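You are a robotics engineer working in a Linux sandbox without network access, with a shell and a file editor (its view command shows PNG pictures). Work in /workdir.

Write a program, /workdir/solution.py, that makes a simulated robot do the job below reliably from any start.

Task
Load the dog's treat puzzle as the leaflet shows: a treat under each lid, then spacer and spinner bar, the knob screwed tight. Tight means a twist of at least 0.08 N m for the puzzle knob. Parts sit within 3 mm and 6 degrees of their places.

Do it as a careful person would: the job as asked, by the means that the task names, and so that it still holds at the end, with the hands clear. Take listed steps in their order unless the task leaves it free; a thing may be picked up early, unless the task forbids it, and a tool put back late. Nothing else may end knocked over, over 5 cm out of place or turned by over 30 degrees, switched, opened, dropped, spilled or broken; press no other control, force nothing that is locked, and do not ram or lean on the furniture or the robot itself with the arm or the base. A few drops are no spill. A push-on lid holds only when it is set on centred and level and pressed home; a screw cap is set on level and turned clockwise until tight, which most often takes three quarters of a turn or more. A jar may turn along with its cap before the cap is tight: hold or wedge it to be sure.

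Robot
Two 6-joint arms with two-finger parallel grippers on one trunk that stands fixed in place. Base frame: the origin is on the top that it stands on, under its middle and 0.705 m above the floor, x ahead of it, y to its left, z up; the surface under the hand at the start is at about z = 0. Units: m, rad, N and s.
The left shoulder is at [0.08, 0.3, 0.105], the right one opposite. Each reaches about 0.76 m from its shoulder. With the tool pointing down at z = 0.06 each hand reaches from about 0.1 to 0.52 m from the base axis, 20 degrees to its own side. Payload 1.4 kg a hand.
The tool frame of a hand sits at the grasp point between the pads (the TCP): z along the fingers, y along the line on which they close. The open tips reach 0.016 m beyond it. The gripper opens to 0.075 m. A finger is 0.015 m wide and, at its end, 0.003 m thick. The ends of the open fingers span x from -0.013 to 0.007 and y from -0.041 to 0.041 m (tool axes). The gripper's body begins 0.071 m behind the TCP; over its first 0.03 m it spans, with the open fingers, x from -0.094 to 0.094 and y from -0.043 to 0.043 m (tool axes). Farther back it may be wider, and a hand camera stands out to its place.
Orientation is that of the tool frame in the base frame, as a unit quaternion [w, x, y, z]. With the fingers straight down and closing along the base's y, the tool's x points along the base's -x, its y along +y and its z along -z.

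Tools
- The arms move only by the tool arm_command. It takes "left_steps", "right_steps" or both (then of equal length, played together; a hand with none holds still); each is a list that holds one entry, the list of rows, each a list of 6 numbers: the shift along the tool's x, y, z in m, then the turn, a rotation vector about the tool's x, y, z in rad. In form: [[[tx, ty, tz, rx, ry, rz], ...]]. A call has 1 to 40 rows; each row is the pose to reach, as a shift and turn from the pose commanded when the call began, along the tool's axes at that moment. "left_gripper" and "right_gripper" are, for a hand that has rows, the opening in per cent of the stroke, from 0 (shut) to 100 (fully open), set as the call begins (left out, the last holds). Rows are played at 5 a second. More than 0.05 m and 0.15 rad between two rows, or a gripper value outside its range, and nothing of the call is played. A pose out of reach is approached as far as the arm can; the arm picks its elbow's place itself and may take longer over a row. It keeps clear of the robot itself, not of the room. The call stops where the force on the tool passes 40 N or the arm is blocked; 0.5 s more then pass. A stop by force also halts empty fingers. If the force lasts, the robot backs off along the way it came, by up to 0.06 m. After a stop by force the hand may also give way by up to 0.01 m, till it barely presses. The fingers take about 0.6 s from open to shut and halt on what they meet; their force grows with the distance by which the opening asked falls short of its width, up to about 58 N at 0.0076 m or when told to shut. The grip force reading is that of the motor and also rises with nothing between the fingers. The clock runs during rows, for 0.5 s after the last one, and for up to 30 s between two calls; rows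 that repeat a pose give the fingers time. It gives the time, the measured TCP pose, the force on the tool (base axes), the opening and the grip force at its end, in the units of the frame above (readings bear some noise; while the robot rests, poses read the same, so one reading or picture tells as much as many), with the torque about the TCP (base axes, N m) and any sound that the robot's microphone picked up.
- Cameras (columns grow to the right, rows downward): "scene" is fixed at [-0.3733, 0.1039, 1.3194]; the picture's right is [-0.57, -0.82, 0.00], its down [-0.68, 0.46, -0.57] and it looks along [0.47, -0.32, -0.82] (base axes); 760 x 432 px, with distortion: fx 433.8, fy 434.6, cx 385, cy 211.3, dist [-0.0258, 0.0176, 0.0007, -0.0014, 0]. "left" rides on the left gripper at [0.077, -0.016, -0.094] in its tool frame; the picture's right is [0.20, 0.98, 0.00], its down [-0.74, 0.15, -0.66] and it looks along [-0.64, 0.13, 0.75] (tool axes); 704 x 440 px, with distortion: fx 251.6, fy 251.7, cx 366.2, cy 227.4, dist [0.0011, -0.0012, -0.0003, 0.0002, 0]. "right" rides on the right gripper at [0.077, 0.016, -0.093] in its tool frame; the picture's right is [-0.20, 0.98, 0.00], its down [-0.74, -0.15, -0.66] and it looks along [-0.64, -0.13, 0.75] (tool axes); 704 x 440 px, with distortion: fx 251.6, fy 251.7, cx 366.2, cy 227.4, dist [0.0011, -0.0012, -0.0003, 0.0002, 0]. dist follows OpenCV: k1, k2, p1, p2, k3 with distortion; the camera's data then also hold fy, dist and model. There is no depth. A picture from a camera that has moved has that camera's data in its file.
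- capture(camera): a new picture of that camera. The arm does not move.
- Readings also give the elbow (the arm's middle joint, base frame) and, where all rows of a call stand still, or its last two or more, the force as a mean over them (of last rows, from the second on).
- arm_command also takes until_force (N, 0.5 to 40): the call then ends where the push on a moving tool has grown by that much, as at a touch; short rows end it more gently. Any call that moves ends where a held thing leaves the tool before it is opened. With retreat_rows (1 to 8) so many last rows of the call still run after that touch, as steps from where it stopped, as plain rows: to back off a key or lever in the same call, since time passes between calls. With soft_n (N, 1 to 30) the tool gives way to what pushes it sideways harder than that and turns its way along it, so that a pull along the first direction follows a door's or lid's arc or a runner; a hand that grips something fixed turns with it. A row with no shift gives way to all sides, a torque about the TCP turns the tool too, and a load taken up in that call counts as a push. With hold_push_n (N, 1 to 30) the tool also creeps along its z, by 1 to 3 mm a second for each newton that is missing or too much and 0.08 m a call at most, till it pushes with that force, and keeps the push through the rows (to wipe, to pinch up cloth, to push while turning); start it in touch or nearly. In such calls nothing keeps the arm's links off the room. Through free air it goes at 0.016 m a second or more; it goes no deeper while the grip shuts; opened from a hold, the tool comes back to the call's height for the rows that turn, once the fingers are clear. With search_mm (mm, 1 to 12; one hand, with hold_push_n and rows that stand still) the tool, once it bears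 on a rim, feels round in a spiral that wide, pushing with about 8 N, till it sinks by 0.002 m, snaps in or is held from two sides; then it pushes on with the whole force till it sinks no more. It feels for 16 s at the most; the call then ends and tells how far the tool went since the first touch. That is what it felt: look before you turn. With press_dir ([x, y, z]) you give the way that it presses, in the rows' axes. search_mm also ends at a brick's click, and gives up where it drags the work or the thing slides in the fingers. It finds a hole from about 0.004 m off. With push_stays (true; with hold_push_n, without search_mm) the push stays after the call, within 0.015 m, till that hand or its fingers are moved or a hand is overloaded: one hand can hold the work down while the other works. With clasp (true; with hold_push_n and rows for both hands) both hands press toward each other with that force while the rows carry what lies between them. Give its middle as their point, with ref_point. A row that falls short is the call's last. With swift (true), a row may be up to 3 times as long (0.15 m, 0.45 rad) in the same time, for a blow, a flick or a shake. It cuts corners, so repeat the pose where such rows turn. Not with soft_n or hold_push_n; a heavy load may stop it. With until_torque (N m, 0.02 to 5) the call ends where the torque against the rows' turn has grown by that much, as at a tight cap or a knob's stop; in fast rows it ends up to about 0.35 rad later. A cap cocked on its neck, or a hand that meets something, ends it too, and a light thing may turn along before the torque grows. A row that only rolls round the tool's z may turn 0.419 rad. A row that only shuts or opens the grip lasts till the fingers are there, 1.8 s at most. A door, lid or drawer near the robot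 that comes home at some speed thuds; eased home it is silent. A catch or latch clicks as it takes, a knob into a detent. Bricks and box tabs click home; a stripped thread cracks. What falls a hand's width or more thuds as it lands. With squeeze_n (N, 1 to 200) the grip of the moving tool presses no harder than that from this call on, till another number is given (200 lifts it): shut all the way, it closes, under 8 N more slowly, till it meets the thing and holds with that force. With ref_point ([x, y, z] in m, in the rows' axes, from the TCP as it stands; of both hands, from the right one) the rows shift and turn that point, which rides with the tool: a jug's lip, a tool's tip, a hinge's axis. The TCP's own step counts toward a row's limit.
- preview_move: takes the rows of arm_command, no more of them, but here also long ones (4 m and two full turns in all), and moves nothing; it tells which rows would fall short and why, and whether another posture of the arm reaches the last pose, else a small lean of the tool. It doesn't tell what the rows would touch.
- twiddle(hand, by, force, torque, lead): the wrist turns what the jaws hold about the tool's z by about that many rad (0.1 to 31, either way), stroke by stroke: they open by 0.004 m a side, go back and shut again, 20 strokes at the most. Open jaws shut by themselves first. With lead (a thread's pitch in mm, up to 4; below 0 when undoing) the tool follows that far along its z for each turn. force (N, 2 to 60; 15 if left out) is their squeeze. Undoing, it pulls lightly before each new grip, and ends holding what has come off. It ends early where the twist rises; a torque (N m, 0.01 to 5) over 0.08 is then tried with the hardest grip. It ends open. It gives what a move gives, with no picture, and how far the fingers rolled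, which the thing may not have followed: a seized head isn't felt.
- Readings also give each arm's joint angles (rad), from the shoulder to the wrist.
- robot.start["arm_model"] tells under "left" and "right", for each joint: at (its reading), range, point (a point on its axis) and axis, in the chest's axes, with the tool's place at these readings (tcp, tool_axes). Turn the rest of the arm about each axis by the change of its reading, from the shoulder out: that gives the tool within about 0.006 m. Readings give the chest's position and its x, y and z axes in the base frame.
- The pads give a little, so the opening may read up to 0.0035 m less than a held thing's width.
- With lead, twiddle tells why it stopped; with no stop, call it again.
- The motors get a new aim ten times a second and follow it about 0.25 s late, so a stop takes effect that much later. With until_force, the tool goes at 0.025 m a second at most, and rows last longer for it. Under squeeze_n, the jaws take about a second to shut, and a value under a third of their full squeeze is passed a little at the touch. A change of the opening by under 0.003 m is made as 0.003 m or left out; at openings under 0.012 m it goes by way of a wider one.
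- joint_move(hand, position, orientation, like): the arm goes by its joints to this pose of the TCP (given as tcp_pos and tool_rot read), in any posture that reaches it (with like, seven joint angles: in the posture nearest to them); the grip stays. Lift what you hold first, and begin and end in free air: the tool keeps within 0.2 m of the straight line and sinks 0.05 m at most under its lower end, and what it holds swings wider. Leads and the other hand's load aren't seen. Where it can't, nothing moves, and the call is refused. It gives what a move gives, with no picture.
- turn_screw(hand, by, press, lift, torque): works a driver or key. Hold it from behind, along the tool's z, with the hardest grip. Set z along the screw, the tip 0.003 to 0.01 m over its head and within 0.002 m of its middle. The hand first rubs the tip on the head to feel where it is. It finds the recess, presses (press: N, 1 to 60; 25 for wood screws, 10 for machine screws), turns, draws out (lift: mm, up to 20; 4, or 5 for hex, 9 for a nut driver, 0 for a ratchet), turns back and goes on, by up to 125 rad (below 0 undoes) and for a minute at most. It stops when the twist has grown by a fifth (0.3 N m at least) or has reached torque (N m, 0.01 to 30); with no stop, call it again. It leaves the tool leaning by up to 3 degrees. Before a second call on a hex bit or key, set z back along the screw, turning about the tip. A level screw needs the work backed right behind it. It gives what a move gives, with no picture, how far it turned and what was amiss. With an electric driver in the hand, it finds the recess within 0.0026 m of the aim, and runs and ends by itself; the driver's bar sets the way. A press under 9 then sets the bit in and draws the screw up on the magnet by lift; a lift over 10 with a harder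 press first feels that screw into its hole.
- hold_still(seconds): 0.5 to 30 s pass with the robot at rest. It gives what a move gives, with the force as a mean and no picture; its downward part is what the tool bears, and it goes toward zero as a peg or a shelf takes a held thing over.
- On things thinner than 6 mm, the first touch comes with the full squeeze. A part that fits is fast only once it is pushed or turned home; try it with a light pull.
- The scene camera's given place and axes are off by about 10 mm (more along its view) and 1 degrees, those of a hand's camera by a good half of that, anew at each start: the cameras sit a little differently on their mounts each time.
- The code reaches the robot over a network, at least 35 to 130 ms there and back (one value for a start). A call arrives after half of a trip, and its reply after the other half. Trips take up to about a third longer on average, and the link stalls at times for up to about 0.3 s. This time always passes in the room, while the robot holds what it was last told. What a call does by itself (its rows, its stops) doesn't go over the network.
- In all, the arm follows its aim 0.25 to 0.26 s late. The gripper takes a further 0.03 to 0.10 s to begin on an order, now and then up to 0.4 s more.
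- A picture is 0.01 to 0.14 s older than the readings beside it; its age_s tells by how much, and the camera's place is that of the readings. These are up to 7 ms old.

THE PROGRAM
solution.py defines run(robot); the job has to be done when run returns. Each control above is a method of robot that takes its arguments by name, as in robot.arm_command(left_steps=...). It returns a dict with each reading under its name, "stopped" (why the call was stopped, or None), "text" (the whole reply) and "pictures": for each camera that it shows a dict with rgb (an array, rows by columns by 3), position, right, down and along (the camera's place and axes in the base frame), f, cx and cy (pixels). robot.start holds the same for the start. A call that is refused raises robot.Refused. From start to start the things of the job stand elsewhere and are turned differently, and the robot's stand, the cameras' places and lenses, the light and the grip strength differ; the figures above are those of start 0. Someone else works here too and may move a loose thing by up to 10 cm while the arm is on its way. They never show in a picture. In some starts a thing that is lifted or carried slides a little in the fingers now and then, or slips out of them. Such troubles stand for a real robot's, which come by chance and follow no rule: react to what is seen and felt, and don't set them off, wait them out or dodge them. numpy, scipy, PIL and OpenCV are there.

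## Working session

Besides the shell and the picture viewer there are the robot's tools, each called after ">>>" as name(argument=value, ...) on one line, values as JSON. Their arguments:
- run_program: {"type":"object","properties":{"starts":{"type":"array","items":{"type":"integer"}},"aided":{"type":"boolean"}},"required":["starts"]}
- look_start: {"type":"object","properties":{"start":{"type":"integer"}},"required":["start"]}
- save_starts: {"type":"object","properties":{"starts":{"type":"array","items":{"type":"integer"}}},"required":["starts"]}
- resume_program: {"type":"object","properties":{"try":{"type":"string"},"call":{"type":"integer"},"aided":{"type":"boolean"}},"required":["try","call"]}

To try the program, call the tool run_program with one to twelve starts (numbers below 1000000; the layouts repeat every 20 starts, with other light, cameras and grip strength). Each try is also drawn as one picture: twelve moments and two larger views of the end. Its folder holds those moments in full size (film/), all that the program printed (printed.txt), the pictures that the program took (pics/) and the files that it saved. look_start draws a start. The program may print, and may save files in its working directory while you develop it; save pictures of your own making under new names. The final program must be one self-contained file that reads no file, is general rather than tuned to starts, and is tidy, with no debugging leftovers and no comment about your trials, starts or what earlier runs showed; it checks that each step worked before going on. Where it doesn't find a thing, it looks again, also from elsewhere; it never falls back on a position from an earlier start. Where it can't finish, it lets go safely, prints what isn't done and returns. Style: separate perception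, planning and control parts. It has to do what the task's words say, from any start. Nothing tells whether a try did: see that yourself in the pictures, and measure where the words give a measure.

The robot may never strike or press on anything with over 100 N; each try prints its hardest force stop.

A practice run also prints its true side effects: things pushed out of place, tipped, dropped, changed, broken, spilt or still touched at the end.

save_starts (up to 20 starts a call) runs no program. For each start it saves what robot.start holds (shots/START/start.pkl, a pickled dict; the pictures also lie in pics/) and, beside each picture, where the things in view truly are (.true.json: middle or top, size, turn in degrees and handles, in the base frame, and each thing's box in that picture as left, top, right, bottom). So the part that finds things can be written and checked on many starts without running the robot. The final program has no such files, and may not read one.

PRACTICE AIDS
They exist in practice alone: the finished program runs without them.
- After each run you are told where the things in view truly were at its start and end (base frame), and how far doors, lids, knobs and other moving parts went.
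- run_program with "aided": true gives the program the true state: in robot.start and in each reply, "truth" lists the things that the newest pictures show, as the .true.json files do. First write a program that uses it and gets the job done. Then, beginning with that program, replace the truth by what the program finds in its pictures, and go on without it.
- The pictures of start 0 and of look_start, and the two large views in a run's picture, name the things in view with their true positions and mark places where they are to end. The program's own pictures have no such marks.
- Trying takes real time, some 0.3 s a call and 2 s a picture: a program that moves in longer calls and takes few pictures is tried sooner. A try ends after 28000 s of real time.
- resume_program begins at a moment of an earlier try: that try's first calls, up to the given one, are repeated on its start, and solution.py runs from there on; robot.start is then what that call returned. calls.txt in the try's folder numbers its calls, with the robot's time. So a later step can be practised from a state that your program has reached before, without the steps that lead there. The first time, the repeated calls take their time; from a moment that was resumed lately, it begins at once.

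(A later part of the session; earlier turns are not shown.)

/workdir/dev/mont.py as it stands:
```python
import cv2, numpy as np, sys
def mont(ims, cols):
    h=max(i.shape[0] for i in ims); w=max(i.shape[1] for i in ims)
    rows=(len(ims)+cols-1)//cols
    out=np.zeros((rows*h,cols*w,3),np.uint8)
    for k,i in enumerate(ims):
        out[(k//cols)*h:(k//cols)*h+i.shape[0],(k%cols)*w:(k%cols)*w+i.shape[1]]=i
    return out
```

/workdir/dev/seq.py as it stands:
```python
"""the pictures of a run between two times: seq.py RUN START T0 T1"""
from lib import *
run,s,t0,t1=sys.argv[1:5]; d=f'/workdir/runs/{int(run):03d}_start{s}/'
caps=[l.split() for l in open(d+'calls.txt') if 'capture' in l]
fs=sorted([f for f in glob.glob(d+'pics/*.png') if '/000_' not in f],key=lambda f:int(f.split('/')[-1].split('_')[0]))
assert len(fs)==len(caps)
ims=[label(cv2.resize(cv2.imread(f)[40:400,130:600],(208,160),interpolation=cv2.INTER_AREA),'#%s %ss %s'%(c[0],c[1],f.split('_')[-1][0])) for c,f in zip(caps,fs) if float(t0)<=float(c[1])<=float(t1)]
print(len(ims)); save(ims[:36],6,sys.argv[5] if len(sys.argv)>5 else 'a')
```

View /workdir/view/b.png

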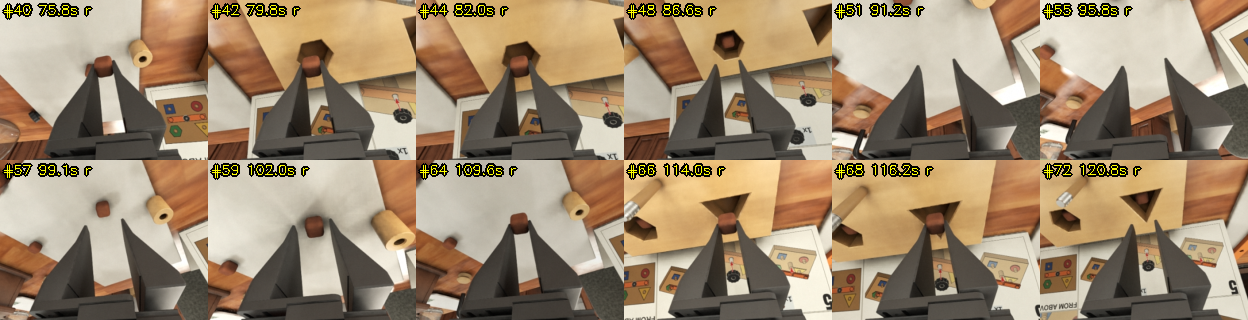

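View /workdir/view/c.png

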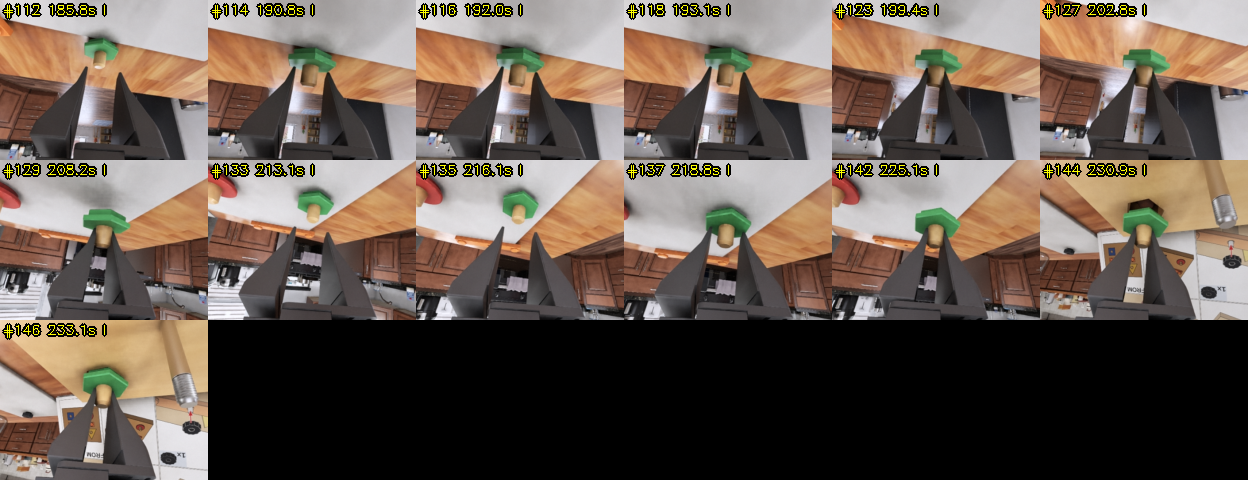

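```bash
cd /workdir/dev && python seq.py 21 88 315 375 a; cd ..; cmp solution.py runs/021_start156/solution.py && echo same; python -m pyflakes solution.py 2>&1 | head -3; grep -n -i "start [0-9]\|trial\|run 0\|earlier run\|debug" solution.py
```

```text
15
same
python3.13: No module named pyflakes
```

View /workdir/view/a.png

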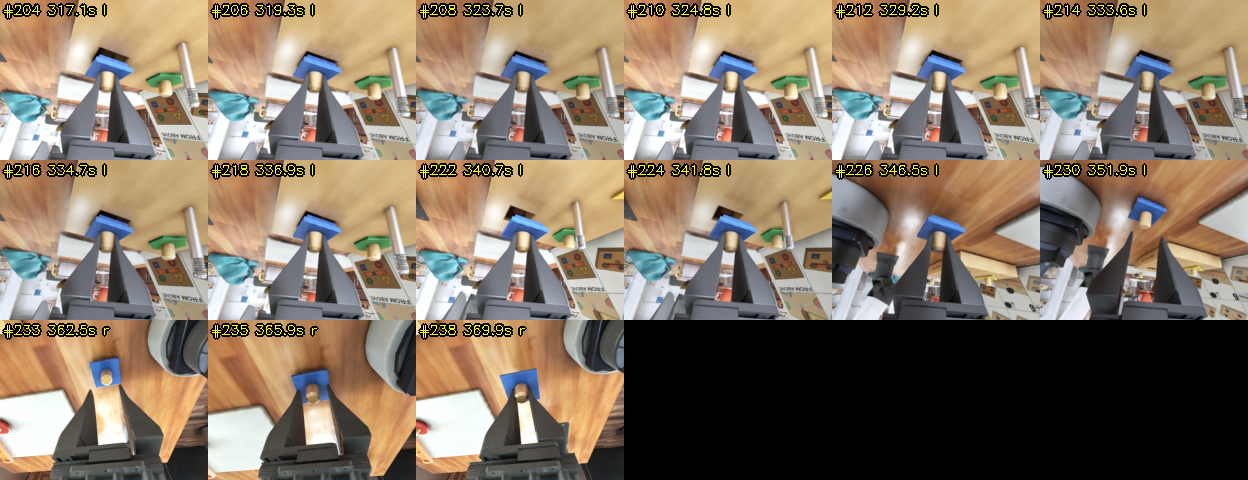

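>>> run_program(starts=[160,163,165,169,170,172,173,175,178,179])

```text
start 160: the program ran to its end; ended at 824 s after 437 calls; force stops 0; side effects: none; picture: runs/022_start160/film.png
truly, at the start (base frame, m): round lid middle [0.397, 0.13, 0.027], turned -90.0 degrees; dog treat middle [0.235, -0.508, 0.018], turned 61.0 degrees; square lid middle [0.317, 0.244, 0.027], turned -150.0 degrees; dog treat middle [0.227, -0.44, 0.018], turned -28.0 degrees; triangular lid middle [0.179, 0.157, 0.02], turned 121.0 degrees; dog treat middle [0.334, -0.457, 0.018], turned -71.0 degrees; hexagonal lid middle [0.559, 0.229, 0.023], turned 75.0 degrees; dog treat middle [0.371, -0.414, 0.018], turned -144.0 degrees; wooden spacer middle [0.364, -0.329, 0.018], turned 50.0 degrees; spinner bar middle [0.463, 0.309, 0.017], turned 108.0 degrees; puzzle knob middle [0.354, -0.627, 0.017], turned -78.0 degrees; puzzle lid board middle [0.377, 0.185, 0.005], turned -90.0 degrees; treat puzzle middle [0.317, -0.16, 0.049], turned -90.0 degrees; puzzle leaflet middle [0.537, -0.16, 0.133], turned -90.0 degrees; dog treat board middle [0.377, -0.505, 0.005], turned -90.0 degrees; glassware board middle [0.195, -0.22, -0.192], turned -90.0 degrees
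truly, at the end (base frame, m): round lid middle [0.266, -0.098, 0.047], turned -121.0 degrees; square lid middle [0.267, -0.222, 0.047], turned -180.0 degrees; triangular lid middle [0.357, -0.089, 0.047], turned 29.0 degrees; hexagonal lid middle [0.367, -0.222, 0.047], turned -30.0 degrees; wooden spacer middle [0.317, -0.16, 0.055], turned 94.0 degrees; spinner bar middle [0.316, -0.16, 0.081], turned -90.0 degrees; dog treat board middle [0.377, -0.505, 0.005], turned -90.0 degrees; treat puzzle middle [0.317, -0.16, 0.049], turned -90.0 degrees; puzzle lid board middle [0.377, 0.185, 0.005], turned -90.0 degrees; tower parts board middle [0.195, -0.485, -0.182], turned -90.0 degrees; puzzle leaflet middle [0.537, -0.16, 0.133], turned -90.0 degrees; glassware board middle [0.195, -0.22, -0.192], turned -90.0 degrees; coffee pad middle [0.4, -0.725, 0.018], turned 0.0 degrees; coffee pad middle [0.4, -0.725, 0.006], turned 0.0 degrees
truly, parts that move: coffee mill drawer slides from 0 (shut) to 75 (open) mm: 0 at the start, 0 to 0 on the way, 0 at the end

start 163: the program ran to its end; ended at 869 s after 447 calls; force stops 0; side effects: none; picture: runs/022_start163/film.png
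truly, at the start (base frame, m): round lid middle [0.397, 0.03, 0.027], turned -90.0 degrees; dog treat middle [0.196, -0.52, 0.014], turned 141.0 degrees; square lid middle [0.276, 0.072, 0.027], turned 60.0 degrees; dog treat middle [0.254, -0.619, 0.018], turned -78.0 degrees; triangular lid middle [0.177, 0.082, 0.019], turned 142.0 degrees; dog treat middle [0.354, -0.428, 0.009], turned 48.0 degrees; hexagonal lid middle [0.427, 0.223, 0.023], turned 165.0 degrees; dog treat middle [0.351, -0.553, 0.018], turned 34.0 degrees; wooden spacer middle [0.37, -0.607, 0.027], turned 117.0 degrees; spinner bar middle [0.542, 0.05, 0.017], turned 144.0 degrees; puzzle knob middle [0.454, -0.7, 0.017], turned 37.0 degrees; puzzle lid board middle [0.377, 0.085, 0.005], turned -90.0 degrees; dog treat board middle [0.377, -0.605, 0.005], turned -90.0 degrees; needle valve middle [0.07, -0.51, -0.138], turned -90.0 degrees; tank lid middle [0.075, -0.59, -0.18], turned -90.0 degrees; tower parts board middle [0.195, -0.585, -0.182], turned -90.0 degrees
truly, at the end (base frame, m): round lid middle [0.267, -0.198, 0.047], turned -118.0 degrees; square lid middle [0.267, -0.322, 0.047], turned 0.0 degrees; triangular lid middle [0.356, -0.189, 0.047], turned 30.0 degrees; hexagonal lid middle [0.367, -0.322, 0.047], turned -30.0 degrees; wooden spacer middle [0.317, -0.26, 0.055], turned 167.0 degrees; spinner bar middle [0.317, -0.261, 0.081], turned -89.0 degrees; puzzle knob middle [0.317, -0.26, 0.093], turned 86.0 degrees; treat puzzle middle [0.317, -0.26, 0.049], turned -90.0 degrees; dog treat board middle [0.377, -0.605, 0.005], turned -90.0 degrees; puzzle leaflet middle [0.537, -0.26, 0.133], turned -90.0 degrees; needle valve middle [0.07, -0.51, -0.138],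 turned -90.0 degrees; stemmed filter middle [0.095, -0.38, -0.155], turned -90.0 degrees; glassware board middle [0.195, -0.32, -0.192], turned -90.0 degrees; puzzle lid board middle [0.377, 0.085, 0.005], turned -90.0 degrees; drip spreader middle [0.095, -0.26, -0.18], turned -90.0 degrees; tower parts board middle [0.195, -0.585, -0.182], turned -90.0 degrees

start 165: the program ran to its end; ended at 832 s after 441 calls; force stops 0; side effects: none; picture: runs/022_start165/film.png
truly, at the start (base frame, m): round lid middle [0.399, 0.037, 0.027], turned -90.0 degrees; dog treat middle [0.107, -0.638, 0.009], turned 116.0 degrees; square lid middle [0.19, 0.157, 0.023], turned -32.0 degrees; dog treat middle [0.266, -0.573, 0.018], turned -115.0 degrees; triangular lid middle [0.221, 0.032, 0.027], turned -59.0 degrees; dog treat middle [0.317, -0.45, 0.009], turned -88.0 degrees; hexagonal lid middle [0.45, 0.173, 0.027], turned 122.0 degrees; dog treat middle [0.341, -0.574, 0.018], turned -144.0 degrees; wooden spacer middle [0.427, -0.545, 0.027], turned -90.0 degrees; spinner bar middle [0.54, 0.136, 0.017], turned -106.0 degrees; puzzle knob middle [0.416, -0.695, 0.017], turned -115.0 degrees; puzzle lid board middle [0.379, 0.092, 0.005], turned -90.0 degrees; dog treat board middle [0.377, -0.605, 0.005], turned -90.0 degrees; treat puzzle middle [0.317, -0.26, 0.049], turned -90.0 degrees; coffee pad middle [0.4, -0.825, 0.018], turned 0.0 degrees; coffee pad middle [0.4, -0.825, 0.006], turned 0.0 degrees
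truly, at the end (base frame, m): round lid middle [0.266, -0.198, 0.047], turned -104.0 degrees; square lid middle [0.267, -0.322, 0.047], turned -180.0 degrees; triangular lid middle [0.372, -0.198, 0.047], turned -90.0 degrees; hexagonal lid middle [0.367, -0.323, 0.047], turned 30.0 degrees; wooden spacer middle [0.317, -0.26, 0.055], turned -41.0 degrees; spinner bar middle [0.317, -0.259, 0.081], turned 90.0 degrees; puzzle knob middle [0.317, -0.26, 0.093], turned -50.0 degrees; treat puzzle middle [0.317, -0.26, 0.049], turned -90.0 degrees; dog treat board middle [0.377, -0.605, 0.005], turned -90.0 degrees; puzzle leaflet middle [0.537, -0.26, 0.133], turned -90.0 degrees; puzzle lid board middle [0.379, 0.092, 0.005], turned -90.0 degrees
truly, parts that move: coffee mill drawer slides from 0 (shut) to 75 (open) mm: 0 at the start, 0 to 0 on the way, 0 at the end

start 169: the program ran to its end; ended at 907 s after 536 calls; force stops 0; side effects: none; picture: runs/022_start169/film.png
truly, at the start (base frame, m): round lid middle [0.397, 0.03, 0.027], turned -90.0 degrees; dog treat middle [0.191, -0.577, 0.01], turned 168.0 degrees; square lid middle [0.075, 0.076, 0.018], turned -111.0 degrees; dog treat middle [0.144, -0.453, 0.009], turned -94.0 degrees; triangular lid middle [0.229, 0.154, 0.027], turned 165.0 degrees; dog treat middle [0.32, -0.454, 0.009], turned 61.0 degrees; hexagonal lid middle [0.369, 0.156, 0.027], turned -164.0 degrees; dog treat middle [0.366, -0.573, 0.018], turned -127.0 degrees; wooden spacer middle [0.364, -0.426, 0.018], turned -121.0 degrees; spinner bar middle [0.534, 0.172, 0.017], turned 167.0 degrees; puzzle knob middle [0.359, -0.672, 0.017], turned -126.0 degrees; treat puzzle middle [0.317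, -0.26, 0.049], turned -90.0 degrees; puzzle leaflet middle [0.537, -0.26, 0.133], turned -90.0 degrees; puzzle lid board middle [0.377, 0.085, 0.005], turned -90.0 degrees; dog treat board middle [0.377, -0.605, 0.005], turned -90.0 degrees
truly, at the end (base frame, m): round lid middle [0.267, -0.199, 0.047], turned -120.0 degrees; square lid middle [0.267, -0.322, 0.047], turned -90.0 degrees; triangular lid middle [0.357, -0.206, 0.047], turned 149.0 degrees; hexagonal lid middle [0.367, -0.322, 0.047], turned 150.0 degrees; wooden spacer middle [0.317, -0.26, 0.055], turned -87.0 degrees; spinner bar middle [0.317, -0.261, 0.081], turned -90.0 degrees; puzzle knob middle [0.317, -0.26, 0.093], turned -34.0 degrees; treat puzzle middle [0.317, -0.26, 0.049], turned -90.0 degrees; dog treat board middle [0.377, -0.605, 0.005], turned -90.0 degrees; puzzle leaflet middle [0.537, -0.26, 0.133], turned -90.0 degrees; puzzle lid board middle [0.377, 0.085, 0.005], turned -90.0 degrees
truly, parts that move: coffee mill drawer slides from 0 (shut) to 75 (open) mm: 0 at the start, 0 to 0 on the way, 0 at the end

start 170: the program ran to its end; ended at 822 s after 419 calls; force stops 0; side effects: none; picture: runs/022_start170/film.png
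truly, at the start (base frame, m): round lid middle [0.313, 0.131, 0.027], turned -90.0 degrees; dog treat middle [0.143, -0.452, 0.013], turned -29.0 degrees; square lid middle [0.152, 0.235, 0.027], turned 45.0 degrees; dog treat middle [0.194, -0.594, 0.018], turned -137.0 degrees; triangular lid middle [0.182, 0.136, 0.027], turned -33.0 degrees; dog treat middle [0.259, -0.404, 0.018], turned -127.0 degrees; hexagonal lid middle [0.293, 0.305, 0.027], turned 28.0 degrees; dog treat middle [0.252, -0.51, 0.018], turned -90.0 degrees; wooden spacer middle [0.316, -0.443, 0.027], turned -70.0 degrees; spinner bar middle [0.446, 0.21, 0.017], turned 85.0 degrees; puzzle knob middle [0.415, -0.634, 0.013], turned -73.0 degrees; puzzle lid board middle [0.293, 0.186, 0.005], turned -90.0 degrees; dog treat board middle [0.327, -0.505, 0.005], turned -90.0 degrees; coffee pad middle [0.35, -0.725, 0.006], turned 0.0 degrees; coffee mill drawer middle [0.218, -0.82, 0.032], slid to 0.0 (shut 0.0, open 0.075); coffee mill middle [0.24, -0.82, 0.083], turned -90.0 degrees
truly, at the end (base frame, m): round lid middle [0.216, -0.098, 0.047], turned -135.0 degrees; square lid middle [0.217, -0.222, 0.047], turned -90.0 degrees; triangular lid middle [0.322, -0.098, 0.047], turned -90.0 degrees; hexagonal lid middle [0.317, -0.222, 0.047], turned -90.0 degrees; wooden spacer middle [0.267, -0.16, 0.055], turned 3.0 degrees; spinner bar middle [0.267, -0.161, 0.081], turned 90.0 degrees; puzzle knob middle [0.267, -0.16, 0.093], turned 56.0 degrees; dog treat board middle [0.331, -0.506, 0.005], turned -91.0 degrees; puzzle lid board middle [0.293, 0.186, 0.005], turned -90.0 degrees; treat puzzle middle [0.267, -0.16, 0.049], turned -90.0 degrees; puzzle leaflet middle [0.489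, -0.16, 0.133], turned -90.0 degrees; coffee pad middle [0.35, -0.725, 0.018], turned 0.0 degrees; coffee pad middle [0.35, -0.725, 0.006], turned 0.0 degrees
truly, parts that move: coffee mill drawer slides from 0 (shut) to 75 (open) mm: 0 at the start, 0 to 0 on the way, 0 at the end; coffee mill crank turns from 0 (shut) to 360 (open) degrees: 0 at the start, 0 to 0 on the way, 0 at the end

start 172: the program ran to its end; ended at 824 s after 447 calls; force stops 0; side effects: none; picture: runs/022_start172/film.png
truly, at the start (base frame, m): round lid middle [0.391, 0.145, 0.027], turned -92.0 degrees; dog treat middle [0.252, -0.576, 0.018], turned -121.0 degrees; square lid middle [0.072, 0.136, 0.018], turned -1.0 degrees; dog treat middle [0.191, -0.532, 0.01], turned -116.0 degrees; dog treat middle [0.349, -0.411, 0.018], turned 15.0 degrees; hexagonal lid middle [0.418, 0.32, 0.027], turned 29.0 degrees; dog treat middle [0.385, -0.516, 0.018], turned 81.0 degrees; wooden spacer middle [0.307, -0.501, 0.027], turned 157.0 degrees; spinner bar middle [0.522, 0.218, 0.017], turned 85.0 degrees; puzzle knob middle [0.466, -0.61, 0.017], turned 100.0 degrees; puzzle lid board middle [0.374, 0.201, 0.005], turned -92.0 degrees; dog treat board middle [0.377, -0.505, 0.005], turned -90.0 degrees; coffee pad middle [0.4, -0.725, 0.018], turned 0.0 degrees; coffee pad middle [0.4, -0.725, 0.006], turned 0.0 degrees; coffee mill middle [0.29, -0.82, 0.083], turned -90.0 degrees; coffee mill drawer middle [0.268, -0.82, 0.032], slid to 0.0 (shut 0.0, open 0.075)
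truly, at the end (base frame, m): round lid middle [0.266, -0.099, 0.047], turned -72.0 degrees; square lid middle [0.266, -0.223, 0.047], turned 0.0 degrees; triangular lid middle [0.356, -0.107, 0.047], turned 150.0 degrees; hexagonal lid middle [0.367, -0.223, 0.047], turned -30.0 degrees; wooden spacer middle [0.317, -0.161, 0.055], turned -127.0 degrees; spinner bar middle [0.317, -0.16, 0.081], turned 90.0 degrees; dog treat board middle [0.377, -0.505, 0.005], turned -90.0 degrees; treat puzzle middle [0.317, -0.161, 0.049], turned -90.0 degrees; puzzle lid board middle [0.374, 0.201, 0.005], turned -92.0 degrees; puzzle leaflet middle [0.537, -0.16, 0.133], turned -90.0 degrees; coffee pad middle [0.4, -0.725, 0.018], turned 0.0 degrees; coffee pad middle [0.4, -0.725, 0.006], turned 0.0 degrees
truly, parts that move: coffee mill drawer slides from 0 (shut) to 75 (open) mm: 0 at the start, 0 to 0 on the way, 0 at the end; coffee mill crank turns from 0 (shut) to 360 (open) degrees: 0 at the start, 0 to 0 on the way, 0 at the end

start 173: the program ran to its end; ended at 842 s after 507 calls; force stops 0; side effects: none; picture: runs/022_start173/film.png
truly, at the start (base frame, m): round lid middle [0.334, 0.388, 0.027], turned -92.0 degrees; dog treat middle [0.177, -0.272, 0.018], turned -90.0 degrees; square lid middle [0.044, 0.456, 0.018], turned -75.0 degrees; dog treat middle [0.206, -0.21, 0.018], turned 176.0 degrees; triangular lid middle [0.241, 0.422, 0.027], turned 179.0 degrees; dog treat middle [0.249, -0.079, 0.009], turned 73.0 degrees; hexagonal lid middle [0.493, 0.373, 0.024], turned -172.0 degrees; dog treat middle [0.292, -0.116, 0.01], turned -25.0 degrees; wooden spacer middle [0.321, -0.236, 0.027], turned 29.0 degrees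; spinner bar middle [0.452, 0.455, 0.017], turned 12.0 degrees; puzzle knob middle [0.272, -0.376, 0.017], turned -170.0 degrees; dog treat board middle [0.327, -0.255, 0.005], turned -90.0 degrees; coffee pad middle [0.35, -0.475, 0.018], turned 0.0 degrees; coffee pad middle [0.35, -0.475, 0.006], turned 0.0 degrees; coffee dripper middle [0.457, -0.528, 0.159], turned 170.0 degrees; puzzle lid board middle [0.315, 0.444, 0.005], turned -92.0 degrees
truly, at the end (base frame, m): round lid middle [0.215, 0.152, 0.047], turned -165.0 degrees; square lid middle [0.215, 0.028, 0.047], turned 90.0 degrees; triangular lid middle [0.306, 0.144, 0.047], turned 150.0 degrees; hexagonal lid middle [0.315, 0.028, 0.047], turned 150.0 degrees; wooden spacer middle [0.265, 0.091, 0.055], turned 78.0 degrees; spinner bar middle [0.265, 0.091, 0.081], turned -90.0 degrees; puzzle knob middle [0.266, 0.09, 0.093], turned -65.0 degrees; puzzle lid board middle [0.315, 0.444, 0.005], turned -92.0 degrees; coffee pad middle [0.35, -0.475, 0.018], turned 0.0 degrees; coffee mill middle [0.24, -0.57, 0.083], turned -90.0 degrees; coffee pad middle [0.35, -0.475, 0.006], turned 0.0 degrees; dog treat board middle [0.327, -0.255, 0.005], turned -90.0 degrees; coffee mill drawer middle [0.218, -0.57, 0.032], slid to 0.0 (shut 0.0, open 0.075); coffee mill crank middle [0.24, -0.637, 0.198], turned to 0.0 degrees (shut 0.0, open 360.0); coffee dripper middle [0.457, -0.528, 0.159], turned 170.0 degrees; coffee carafe middle [0.454, -0.527, 0.058], turned 170.0 degrees
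truly, parts that move: coffee mill drawer slides from 0 (shut) to 75 (open) mm: 0 at the start, 0 to 0 on the way, 0 at the end; coffee mill crank turns from 0 (shut) to 360 (open) degrees: 0 at the start, 0 to 0 on the way, 0 at the end

start 175: the program ran to its end; ended at 804 s after 419 calls; force stops 0; side effects: none; picture: runs/022_start175/film.png
truly, at the start (base frame, m): round lid middle [0.375, 0.146, 0.027], turned -94.0 degrees; dog treat middle [0.199, -0.534, 0.015], turned 43.0 degrees; square lid middle [0.285, 0.182, 0.027], turned -86.0 degrees; dog treat middle [0.253, -0.471, 0.018], turned -118.0 degrees; triangular lid middle [0.16, 0.217, 0.02], turned 49.0 degrees; dog treat middle [0.476, -0.519, 0.018], turned 160.0 degrees; hexagonal lid middle [0.352, 0.321, 0.027], turned 172.0 degrees; dog treat middle [0.3, -0.33, 0.009], turned 174.0 degrees; wooden spacer middle [0.36, -0.328, 0.018], turned 21.0 degrees; spinner bar middle [0.467, 0.164, 0.017], turned -94.0 degrees; puzzle knob middle [0.376, -0.602, 0.017], turned 179.0 degrees; puzzle lid board middle [0.359, 0.202, 0.005], turned -94.0 degrees; dog treat board middle [0.377, -0.505, 0.005], turned -90.0 degrees; coffee pad middle [0.4, -0.725, 0.018], turned 0.0 degrees; coffee pad middle [0.4, -0.725, 0.006], turned 0.0 degrees; coffee mill middle [0.29, -0.82, 0.083], turned -90.0 degrees
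truly, at the end (base frame, m): round lid middle [0.268, -0.098, 0.047], turned -46.0 degrees; square lid middle [0.267, -0.222, 0.047], turned -90.0 degrees; triangular lid middle [0.357, -0.107, 0.047], turned 150.0 degrees; hexagonal lid middle [0.367, -0.222, 0.047], turned 90.0 degrees; wooden spacer middle [0.318, -0.16, 0.055], turned 111.0 degrees; spinner bar middle [0.317, -0.16, 0.081], turned 89.0 degrees; puzzle knob middle [0.317, -0.16, 0.093], turned 175.0 degrees; dog treat board middle [0.377, -0.505, 0.005], turned -90.0 degrees; puzzle lid board middle [0.359, 0.202, 0.005], turned -94.0 degrees; treat puzzle middle [0.317, -0.16, 0.049], turned -90.0 degrees; puzzle leaflet middle [0.537, -0.16, 0.133], turned -90.0 degrees; coffee pad middle [0.4, -0.725, 0.018], turned 0.0 degrees; coffee pad middle [0.4, -0.725, 0.006], turned 0.0 degrees
truly, parts that move: coffee mill drawer slides from 0 (shut) to 75 (open) mm: 0 at the start, 0 to 0 on the way, 0 at the end; coffee mill crank turns from 0 (shut) to 360 (open) degrees: 0 at the start, 0 to 0 on the way, 0 at the end

start 178: the program ran to its end; ended at 807 s after 429 calls; force stops 0; side effects: none; picture: runs/022_start178/film.png
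truly, at the start (base frame, m): round lid middle [0.397, 0.23, 0.027], turned -90.0 degrees; dog treat middle [0.144, -0.284, 0.009], turned 161.0 degrees; square lid middle [0.23, 0.381, 0.027], turned 16.0 degrees; dog treat middle [0.263, -0.27, 0.013], turned 34.0 degrees; triangular lid middle [0.225, 0.238, 0.027], turned -38.0 degrees; dog treat middle [0.467, -0.419, 0.018], turned 61.0 degrees; hexagonal lid middle [0.408, 0.307, 0.027], turned 63.0 degrees; dog treat middle [0.367, -0.31, 0.018], turned -81.0 degrees; wooden spacer middle [0.354, -0.236, 0.018], turned 19.0 degrees; spinner bar middle [0.549, 0.233, 0.017], turned -20.0 degrees; puzzle knob middle [0.346, -0.504, 0.017], turned 26.0 degrees; puzzle lid board middle [0.377, 0.285, 0.005], turned -90.0 degrees; dog treat board middle [0.377, -0.405, 0.005], turned -90.0 degrees; treat puzzle middle [0.317, -0.06, 0.049], turned -90.0 degrees; puzzle leaflet middle [0.537, -0.06, 0.133], turned -90.0 degrees; coffee pad middle [0.4, -0.625, 0.018], turned 0.0 degrees
truly, at the end (base frame, m): round lid middle [0.267, 0.002, 0.047], turned -134.0 degrees; square lid middle [0.267, -0.122, 0.047], turned -90.0 degrees; triangular lid middle [0.372, 0.002, 0.047], turned -90.0 degrees; hexagonal lid middle [0.367, -0.122, 0.047], turned 30.0 degrees; wooden spacer middle [0.317, -0.06, 0.055], turned 52.0 degrees; spinner bar middle [0.317, -0.06, 0.081], turned -90.0 degrees; puzzle knob middle [0.317, -0.06, 0.093], turned 53.0 degrees; dog treat board middle [0.377, -0.405, 0.005], turned -90.0 degrees; puzzle lid board middle [0.377, 0.285, 0.005], turned -90.0 degrees; coffee pad middle [0.4, -0.625, 0.018], turned 0.0 degrees; coffee pad middle [0.4, -0.625, 0.006], turned 0.0 degrees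; tower parts board middle [0.195, -0.385, -0.182], turned -90.0 degrees; treat puzzle middle [0.317, -0.06, 0.049], turned -90.0 degrees; coffee mill middle [0.29, -0.72, 0.083], turned -90.0 degrees; coffee mill drawer middle [0.268, -0.72, 0.032], slid to 0.0 (shut 0.0, open 0.075); tank lid middle [0.075, -0.39, -0.18], turned -90.0 degrees
truly, parts that move: coffee mill crank turns from 0 (shut) to 360 (open) degrees: 0 at the start, 0 to 0 on the way, 0 at the end; coffee mill drawer slides from 0 (shut) to 75 (open) mm: 0 at the start, 0 to 0 on the way, 0 at the end

start 179: the program ran to its end; ended at 820 s after 431 calls; force stops 0; side effects: none; picture: runs/022_start179/film.png
truly, at the start (base frame, m): round lid middle [0.395, 0.234, 0.027], turned -91.0 degrees; dog treat middle [0.276, -0.427, 0.018], turned 153.0 degrees; square lid middle [0.247, 0.369, 0.027], turned -44.0 degrees; dog treat middle [0.13, -0.258, 0.009], turned -115.0 degrees; triangular lid middle [0.262, 0.273, 0.027], turned 0.0 degrees; dog treat middle [0.534, -0.416, 0.018], turned -173.0 degrees; hexagonal lid middle [0.456, 0.38, 0.027], turned -23.0 degrees; dog treat middle [0.357, -0.259, 0.01], turned -118.0 degrees; wooden spacer middle [0.294, -0.283, 0.027], turned 116.0 degrees; spinner bar middle [0.523, 0.249, 0.017], turned 171.0 degrees; puzzle knob middle [0.481, -0.52, 0.017], turned 63.0 degrees; puzzle lid board middle [0.376, 0.289, 0.005], turned -91.0 degrees; dog treat board middle [0.377, -0.405, 0.005], turned -90.0 degrees; coffee pad middle [0.4, -0.625, 0.018], turned 0.0 degrees; coffee pad middle [0.4, -0.625, 0.006], turned 0.0 degrees; coffee mill middle [0.29, -0.72, 0.083], turned -90.0 degrees
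truly, at the end (base frame, m): round lid middle [0.266, 0.002, 0.047], turned -166.0 degrees; square lid middle [0.267, -0.122, 0.047], turned 0.0 degrees; triangular lid middle [0.356, 0.01, 0.047], turned 30.0 degrees; hexagonal lid middle [0.367, -0.122, 0.047], turned -90.0 degrees; spinner bar middle [0.317, -0.06, 0.081], turned 90.0 degrees; puzzle knob middle [0.317, -0.06, 0.093], turned 25.0 degrees; dog treat board middle [0.377, -0.405, 0.005], turned -90.0 degrees; puzzle lid board middle [0.376, 0.289, 0.005], turned -91.0 degrees; coffee pad middle [0.4, -0.625, 0.018], turned 0.0 degrees; coffee pad middle [0.4, -0.625, 0.006], turned 0.0 degrees; treat puzzle middle [0.317, -0.06, 0.049], turned -90.0 degrees; coffee mill middle [0.29, -0.72, 0.083], turned -90.0 degrees; coffee mill drawer middle [0.268, -0.72, 0.032], slid to 0.0 (shut 0.0, open 0.075); teal gym shorts middle [0.07, -0.733, 0.035], its own corners (two of the hem, then the upper outer ends) [[0.119, -0.744, 0.001], [0.114, -0.627, 0.001], [0.003, -0.614, 0.005], [-0.02, -0.762, 0.002]], the middle of its top edge [0.049, -0.656, 0.001], 18% lying open; coffee mill crank middle [0.29, -0.787, 0.198], turned to 0.0 degrees (shut 0.0, open 360.0); coffee dripper middle [0.507, -0.678, 0.159], turned 170.0 degrees
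truly, parts that move: coffee mill crank turns from 0 (shut) to 360 (open) degrees: 0 at the start, 0 to 0 on the way, 0 at the end; coffee mill drawer slides from 0 (shut) to 75 (open) mm: 0 at the start, 0 to 0 on the way, 0 at the end
```

```bash
cd /workdir/dev && python wells.py 22 160,.317,-.16 163,.317,-.26 165,.317,-.26 169,.317,-.26 170,.267,-.16 172,.317,-.16 173,.266,.09 175,.317,-.16 178,.317,-.06 179,.317,-.06; cd /workdir; grep -c joint_move runs/022_start*/calls.txt; wc -l runs/022_start*/calls.txt; wc -c runs/022_start*/printed.txt; wc -l solution.py
```

```text
runs/022_start160/calls.txt:3
runs/022_start163/calls.txt:3
runs/022_start165/calls.txt:3
runs/022_start169/calls.txt:4
runs/022_start170/calls.txt:3
runs/022_start172/calls.txt:3
runs/022_start173/calls.txt:4
runs/022_start175/calls.txt:3
runs/022_start178/calls.txt:3
runs/022_start179/calls.txt:4
   437 runs/022_start160/calls.txt
   447 runs/022_start163/calls.txt
   441 runs/022_start165/calls.txt
   536 runs/022_start169/calls.txt
   419 runs/022_start170/calls.txt
   447 runs/022_start172/calls.txt
   507 runs/022_start173/calls.txt
   419 runs/022_start175/calls.txt
   429 runs/022_start178/calls.txt
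   431 runs/022_start179/calls.txt
  4513 total
0 runs/022_start160/printed.txt
0 runs/022_start163/printed.txt
0 runs/022_start165/printed.txt
0 runs/022_start169/printed.txt
0 runs/022_start170/printed.txt
0 runs/022_start172/printed.txt
0 runs/022_start173/printed.txt
0 runs/022_start175/printed.txt
0 runs/022_start178/printed.txt
0 runs/022_start179/printed.txt
0 total
2318 solution.py
```

View /workdir/view/a.png

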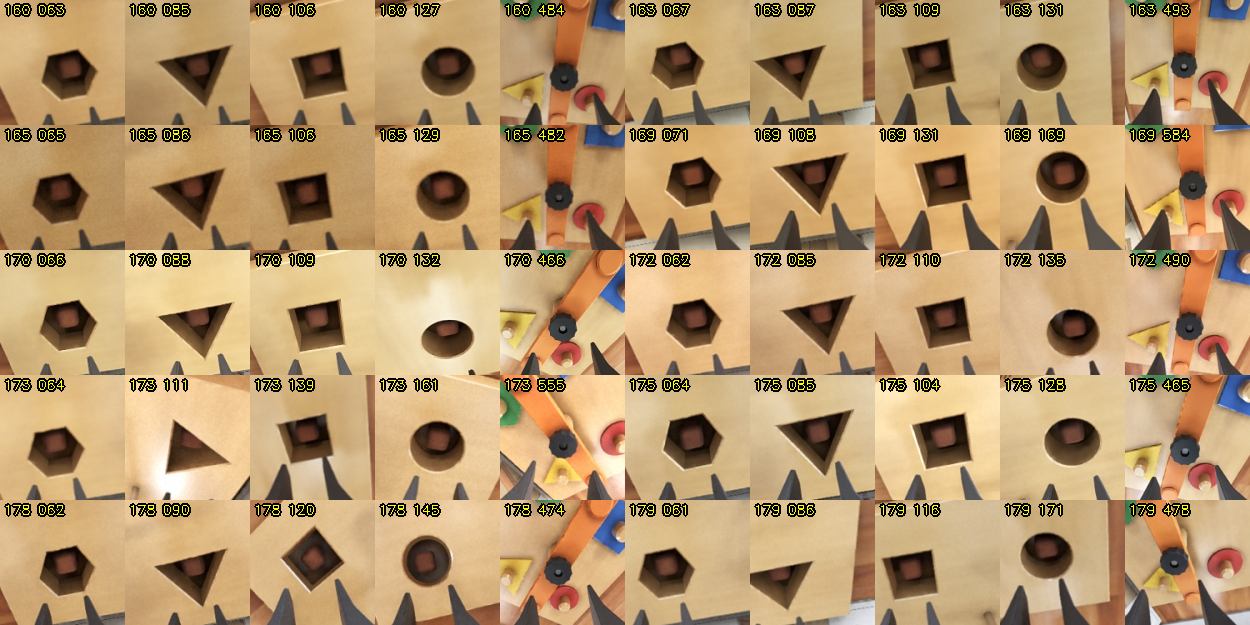

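```bash
cd /workdir; for s in 169 173 179; do echo == $s; grep -n joint_move runs/022_start$s/calls.txt | cut -c1-200; tail -1 runs/022_start$s/calls.txt | cut -c1-200; done; cat dev/seq.py; cat dev/wells.py
```

```text
== 169
1:1 0.8 s joint_move
3:3 4.6 s joint_move
361:361 550.4 s joint_move
536:536 906.7 s joint_move
536 906.7 s joint_move
== 173
1:1 1.3 s joint_move
3:3 6.9 s joint_move
34:34 73.1 s joint_move
507:507 841.9 s joint_move
507 841.9 s joint_move
== 179
1:1 0.8 s joint_move
3:3 4.6 s joint_move
75:75 139.9 s joint_move
431:431 820.4 s joint_move
431 820.4 s joint_move
"""the pictures of a run between two times: seq.py RUN START T0 T1"""
from lib import *
run,s,t0,t1=sys.argv[1:5]; d=f'/workdir/runs/{int(run):03d}_start{s}/'
caps=[l.split() for l in open(d+'calls.txt') if 'capture' in l]
fs=sorted([f for f in glob.glob(d+'pics/*.png') if '/000_' not in f],key=lambda f:int(f.split('/')[-1].split('_')[0]))
assert len(fs)==len(caps)
ims=[label(cv2.resize(cv2.imread(f)[40:400,130:600],(208,160),interpolation=cv2.INTER_AREA),'#%s %ss %s'%(c[0],c[1],f.split('_')[-1][0])) for c,f in zip(caps,fs) if float(t0)<=float(c[1])<=float(t1)]
print(len(ims)); save(ims[:36],6,sys.argv[5] if len(sys.argv)>5 else 'a')
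"""for each well, the last picture taken over it before any lid is on; and the last picture of the knob"""
from lib import *
run=int(sys.argv[1]); rows=[]
PY={0:-.16}
for a in sys.argv[2:]:
    s,px,py=a.split(','); P=np.array([float(px),float(py)]); d=f'/workdir/runs/{run:03d}_start{s}/pics/'
    st=start_of(int(s)); cal=Calibration(st)
    fs=sorted([f for f in glob.glob(d+'*.json') if '/000_' not in f],key=lambda f:int(f.split('/')[-1].split('_')[0]))
    J=[json.load(open(f)) for f in fs]; sides=['left' if 'left' in f else 'right' for f in fs]
    tcp=np.array([(camera_of(j)@inverse(cal.seat(sd)))[:3,3] for j,sd in zip(J,sides)])
    tiles=[]
    def crop(k,p,r):
        v=View(dict(J[k],rgb=cv2.imread(fs[k][:-4]+'png')),camera_of(J[k])); c=v.project(np.array([p]))[0]
        im=cv2.copyMakeBorder(v.rgb,200,200,200,200,0)[int(c[1])+200-r:int(c[1])+200+r,int(c[0])+200-r:int(c[0])+200+r]
        return label(cv2.resize(im,(125,125),interpolation=cv2.INTER_AREA),s+' '+fs[k].split('/')[-1][:3])
    for w in ([.05,-.062],[.045,.062],[-.05,-.062],[-.05,.062]):
        near=np.nonzero((gap_xy(tcp,P+w)<0.045)&(tcp[:,2]<0.13)&(np.arange(len(fs))>11))[0]
        k=near[0]
        while k+1 in near: k+=1
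        tiles.append(crop(k,[*(P+w),0.02],75))
    k=np.nonzero(gap_xy(tcp,P)<0.025)[0][-1]; tiles.append(crop(k,[*P,0.08],100))
    rows+=tiles
save(rows,10)
```

```bash
cd /workdir/dev; grep -n capture ../runs/022_start173/calls.txt | sed -n 1,80p | awk '{printf "%s(%s) ", $1,$2}'; echo; python seq.py 22 173 55 215 a; python seq.py 22 179 110 230 b; python seq.py 22 169 470 640 c; ls ../runs/022_start173/ ../runs/022_start173/pics | head -120 | tr '\n' ' '
```

```text
6:6(12.8) 8:8(16.0) 10:10(19.3) 12:12(21.6) 14:14(24.8) 16:16(28.1) 19:19(34.8) 21:21(38.4) 23:23(41.7) 25:25(44.0) 27:27(45.1) 29:29(48.4) 31:31(51.7) 35:35(73.2) 37:37(77.0) 41:41(83.2) 43:43(88.4) 45:45(90.5) 47:47(92.7) 51:51(97.0) 54:54(107.0) 56:56(108.2) 58:58(109.3) 61:61(113.6) 63:63(114.8) 65:65(115.9) 70:70(123.1) 72:72(124.3) 74:74(125.4) 77:77(130.8) 79:79(133.1) 81:81(134.2) 83:83(135.3) 88:88(141.0) 90:90(142.1) 92:92(143.3) 97:97(155.6) 99:99(159.7) 101:101(163.8) 106:106(171.5) 108:108(174.6) 110:110(176.9) 112:112(179.1) 116:116(183.8) 120:120(195.0) 122:122(198.3) 127:127(205.6) 129:129(209.6) 131:131(211.7) 135:135(216.3) 138:138(222.8) 140:140(225.6) 142:142(228.3) 145:145(232.1) 147:147(238.8) 149:149(241.1) 151:151(243.3) 153:153(245.6) 155:155(248.0) 157:157(249.4) 160:160(252.6) 163:163(258.1) 165:165(260.6) 167:167(263.8) 170:170(267.6) 172:172(272.1) 174:174(274.3) 176:176(276.1) 178:178(277.5) 181:181(280.5) 184:184(287.8) 186:186(289.0) 188:188(290.1) 191:191(294.2) 193:193(295.4) 195:195(296.5) 201:201(304.1) 203:203(305.2) 205:205(306.4) 209:209(318.1) 
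36
22
45
../runs/022_start173/: calls.txt film film.png pics printed.txt solution.py  ../runs/022_start173/pics: 000_left.json 000_left.png 000_right.json 000_right.png 000_scene.json 000_scene.png 008_right.json 008_right.png 010_right.json 010_right.png 013_right.json 013_right.png 015_right.json 015_right.png 018_right.json 018_right.png 020_right.json 020_right.png 024_left.json 024_left.png 027_left.json 027_left.png 029_left.json 029_left.png 032_left.json 032_left.png 034_left.json 034_left.png 036_left.json 036_left.png 039_left.json 039_left.png 044_right.json 044_right.png 047_right.json 047_right.png 052_right.json 052_right.png 055_right.json 055_right.png 057_right.json 057_right.png 059_right.json 059_right.png 064_right.json 064_right.png 069_left.json 069_left.png 071_left.json 071_left.png 073_left.json 073_left.png 077_left.json 077_left.png 079_left.json 079_left.png 081_left.json 081_left.png 087_left.json 087_left.png 089_left.json 089_left.png 091_left.json 091_left.png 095_left.json 095_left.png 097_left.json 097_left.png 099_left.json 099_left.png 101_left.json 101_left.png 107_left.json 107_left.png 109_left.json 109_left.png 111_left.json 111_left.png 117_right.json 117_right.png 120_right.json 120_right.png 122_right.json 122_right.png 128_right.json 128_right.png 130_right.json 130_right.png 132_right.json 132_right.png 135_right.json 135_right.png 139_right.json 139_right.png 144_left.json 144_left.png 146_left.json 146_left.png 152_left.json 152_left.png 154_left.json 154_left.png 157_left.json 157_left.png 161_left.json 161_left.png 164_left.json 164_left.png 167_left.json 167_left.png 169_left.json 
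```

View /workdir/view/a.png

```text
The path /workdir/view/a.png does not exist. Please provide a valid path.
```

```bash
cd /workdir; ls -la view | head; grep -n "def save" -A12 dev/lib.py
```

```text
total 18480
drwxr-xr-x  2 agent agent    4096 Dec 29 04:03 .
drwxr-xr-x 10 agent agent    4096 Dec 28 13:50 ..
-rw-r--r--  1 agent agent 1204455 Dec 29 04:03 b.png
-rw-r--r--  1 agent agent 1826338 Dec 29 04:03 c.png
-rw-r--r--  1 agent agent  176832 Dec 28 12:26 d.png
-rw-r--r--  1 agent agent 1927361 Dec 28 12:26 e.png
-rw-r--r--  1 agent agent 3573711 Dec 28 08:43 sc0.png
-rw-r--r--  1 agent agent 3847490 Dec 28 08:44 sc1.png
-rw-r--r--  1 agent agent 3566989 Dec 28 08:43 sc2.png
23:def save(ims,cols,name='a'): cv2.imwrite(f'/workdir/view/{name}.png',mont(ims,cols))
24-def read_tool(r,side):
25-    q=r[side+'_tool_rot']; return pose(Rotation.from_quat([q[1],q[2],q[3],q[0]]).as_matrix(),r[side+'_tcp_pos'])
26-BYNAME={'dog treat':TREAT,'wooden spacer':SPACER,'spinner bar':BAR,'puzzle knob':KNOB,**{k.name:k for k in LIDS.values()}}
27-import os
28-if os.path.exists('/workdir/view/a.png') and not os.environ.get('KEEP'): os.remove('/workdir/view/a.png')
```

```bash
cd /workdir/dev; python seq.py 22 173 55 215 d
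```

```text
36
```

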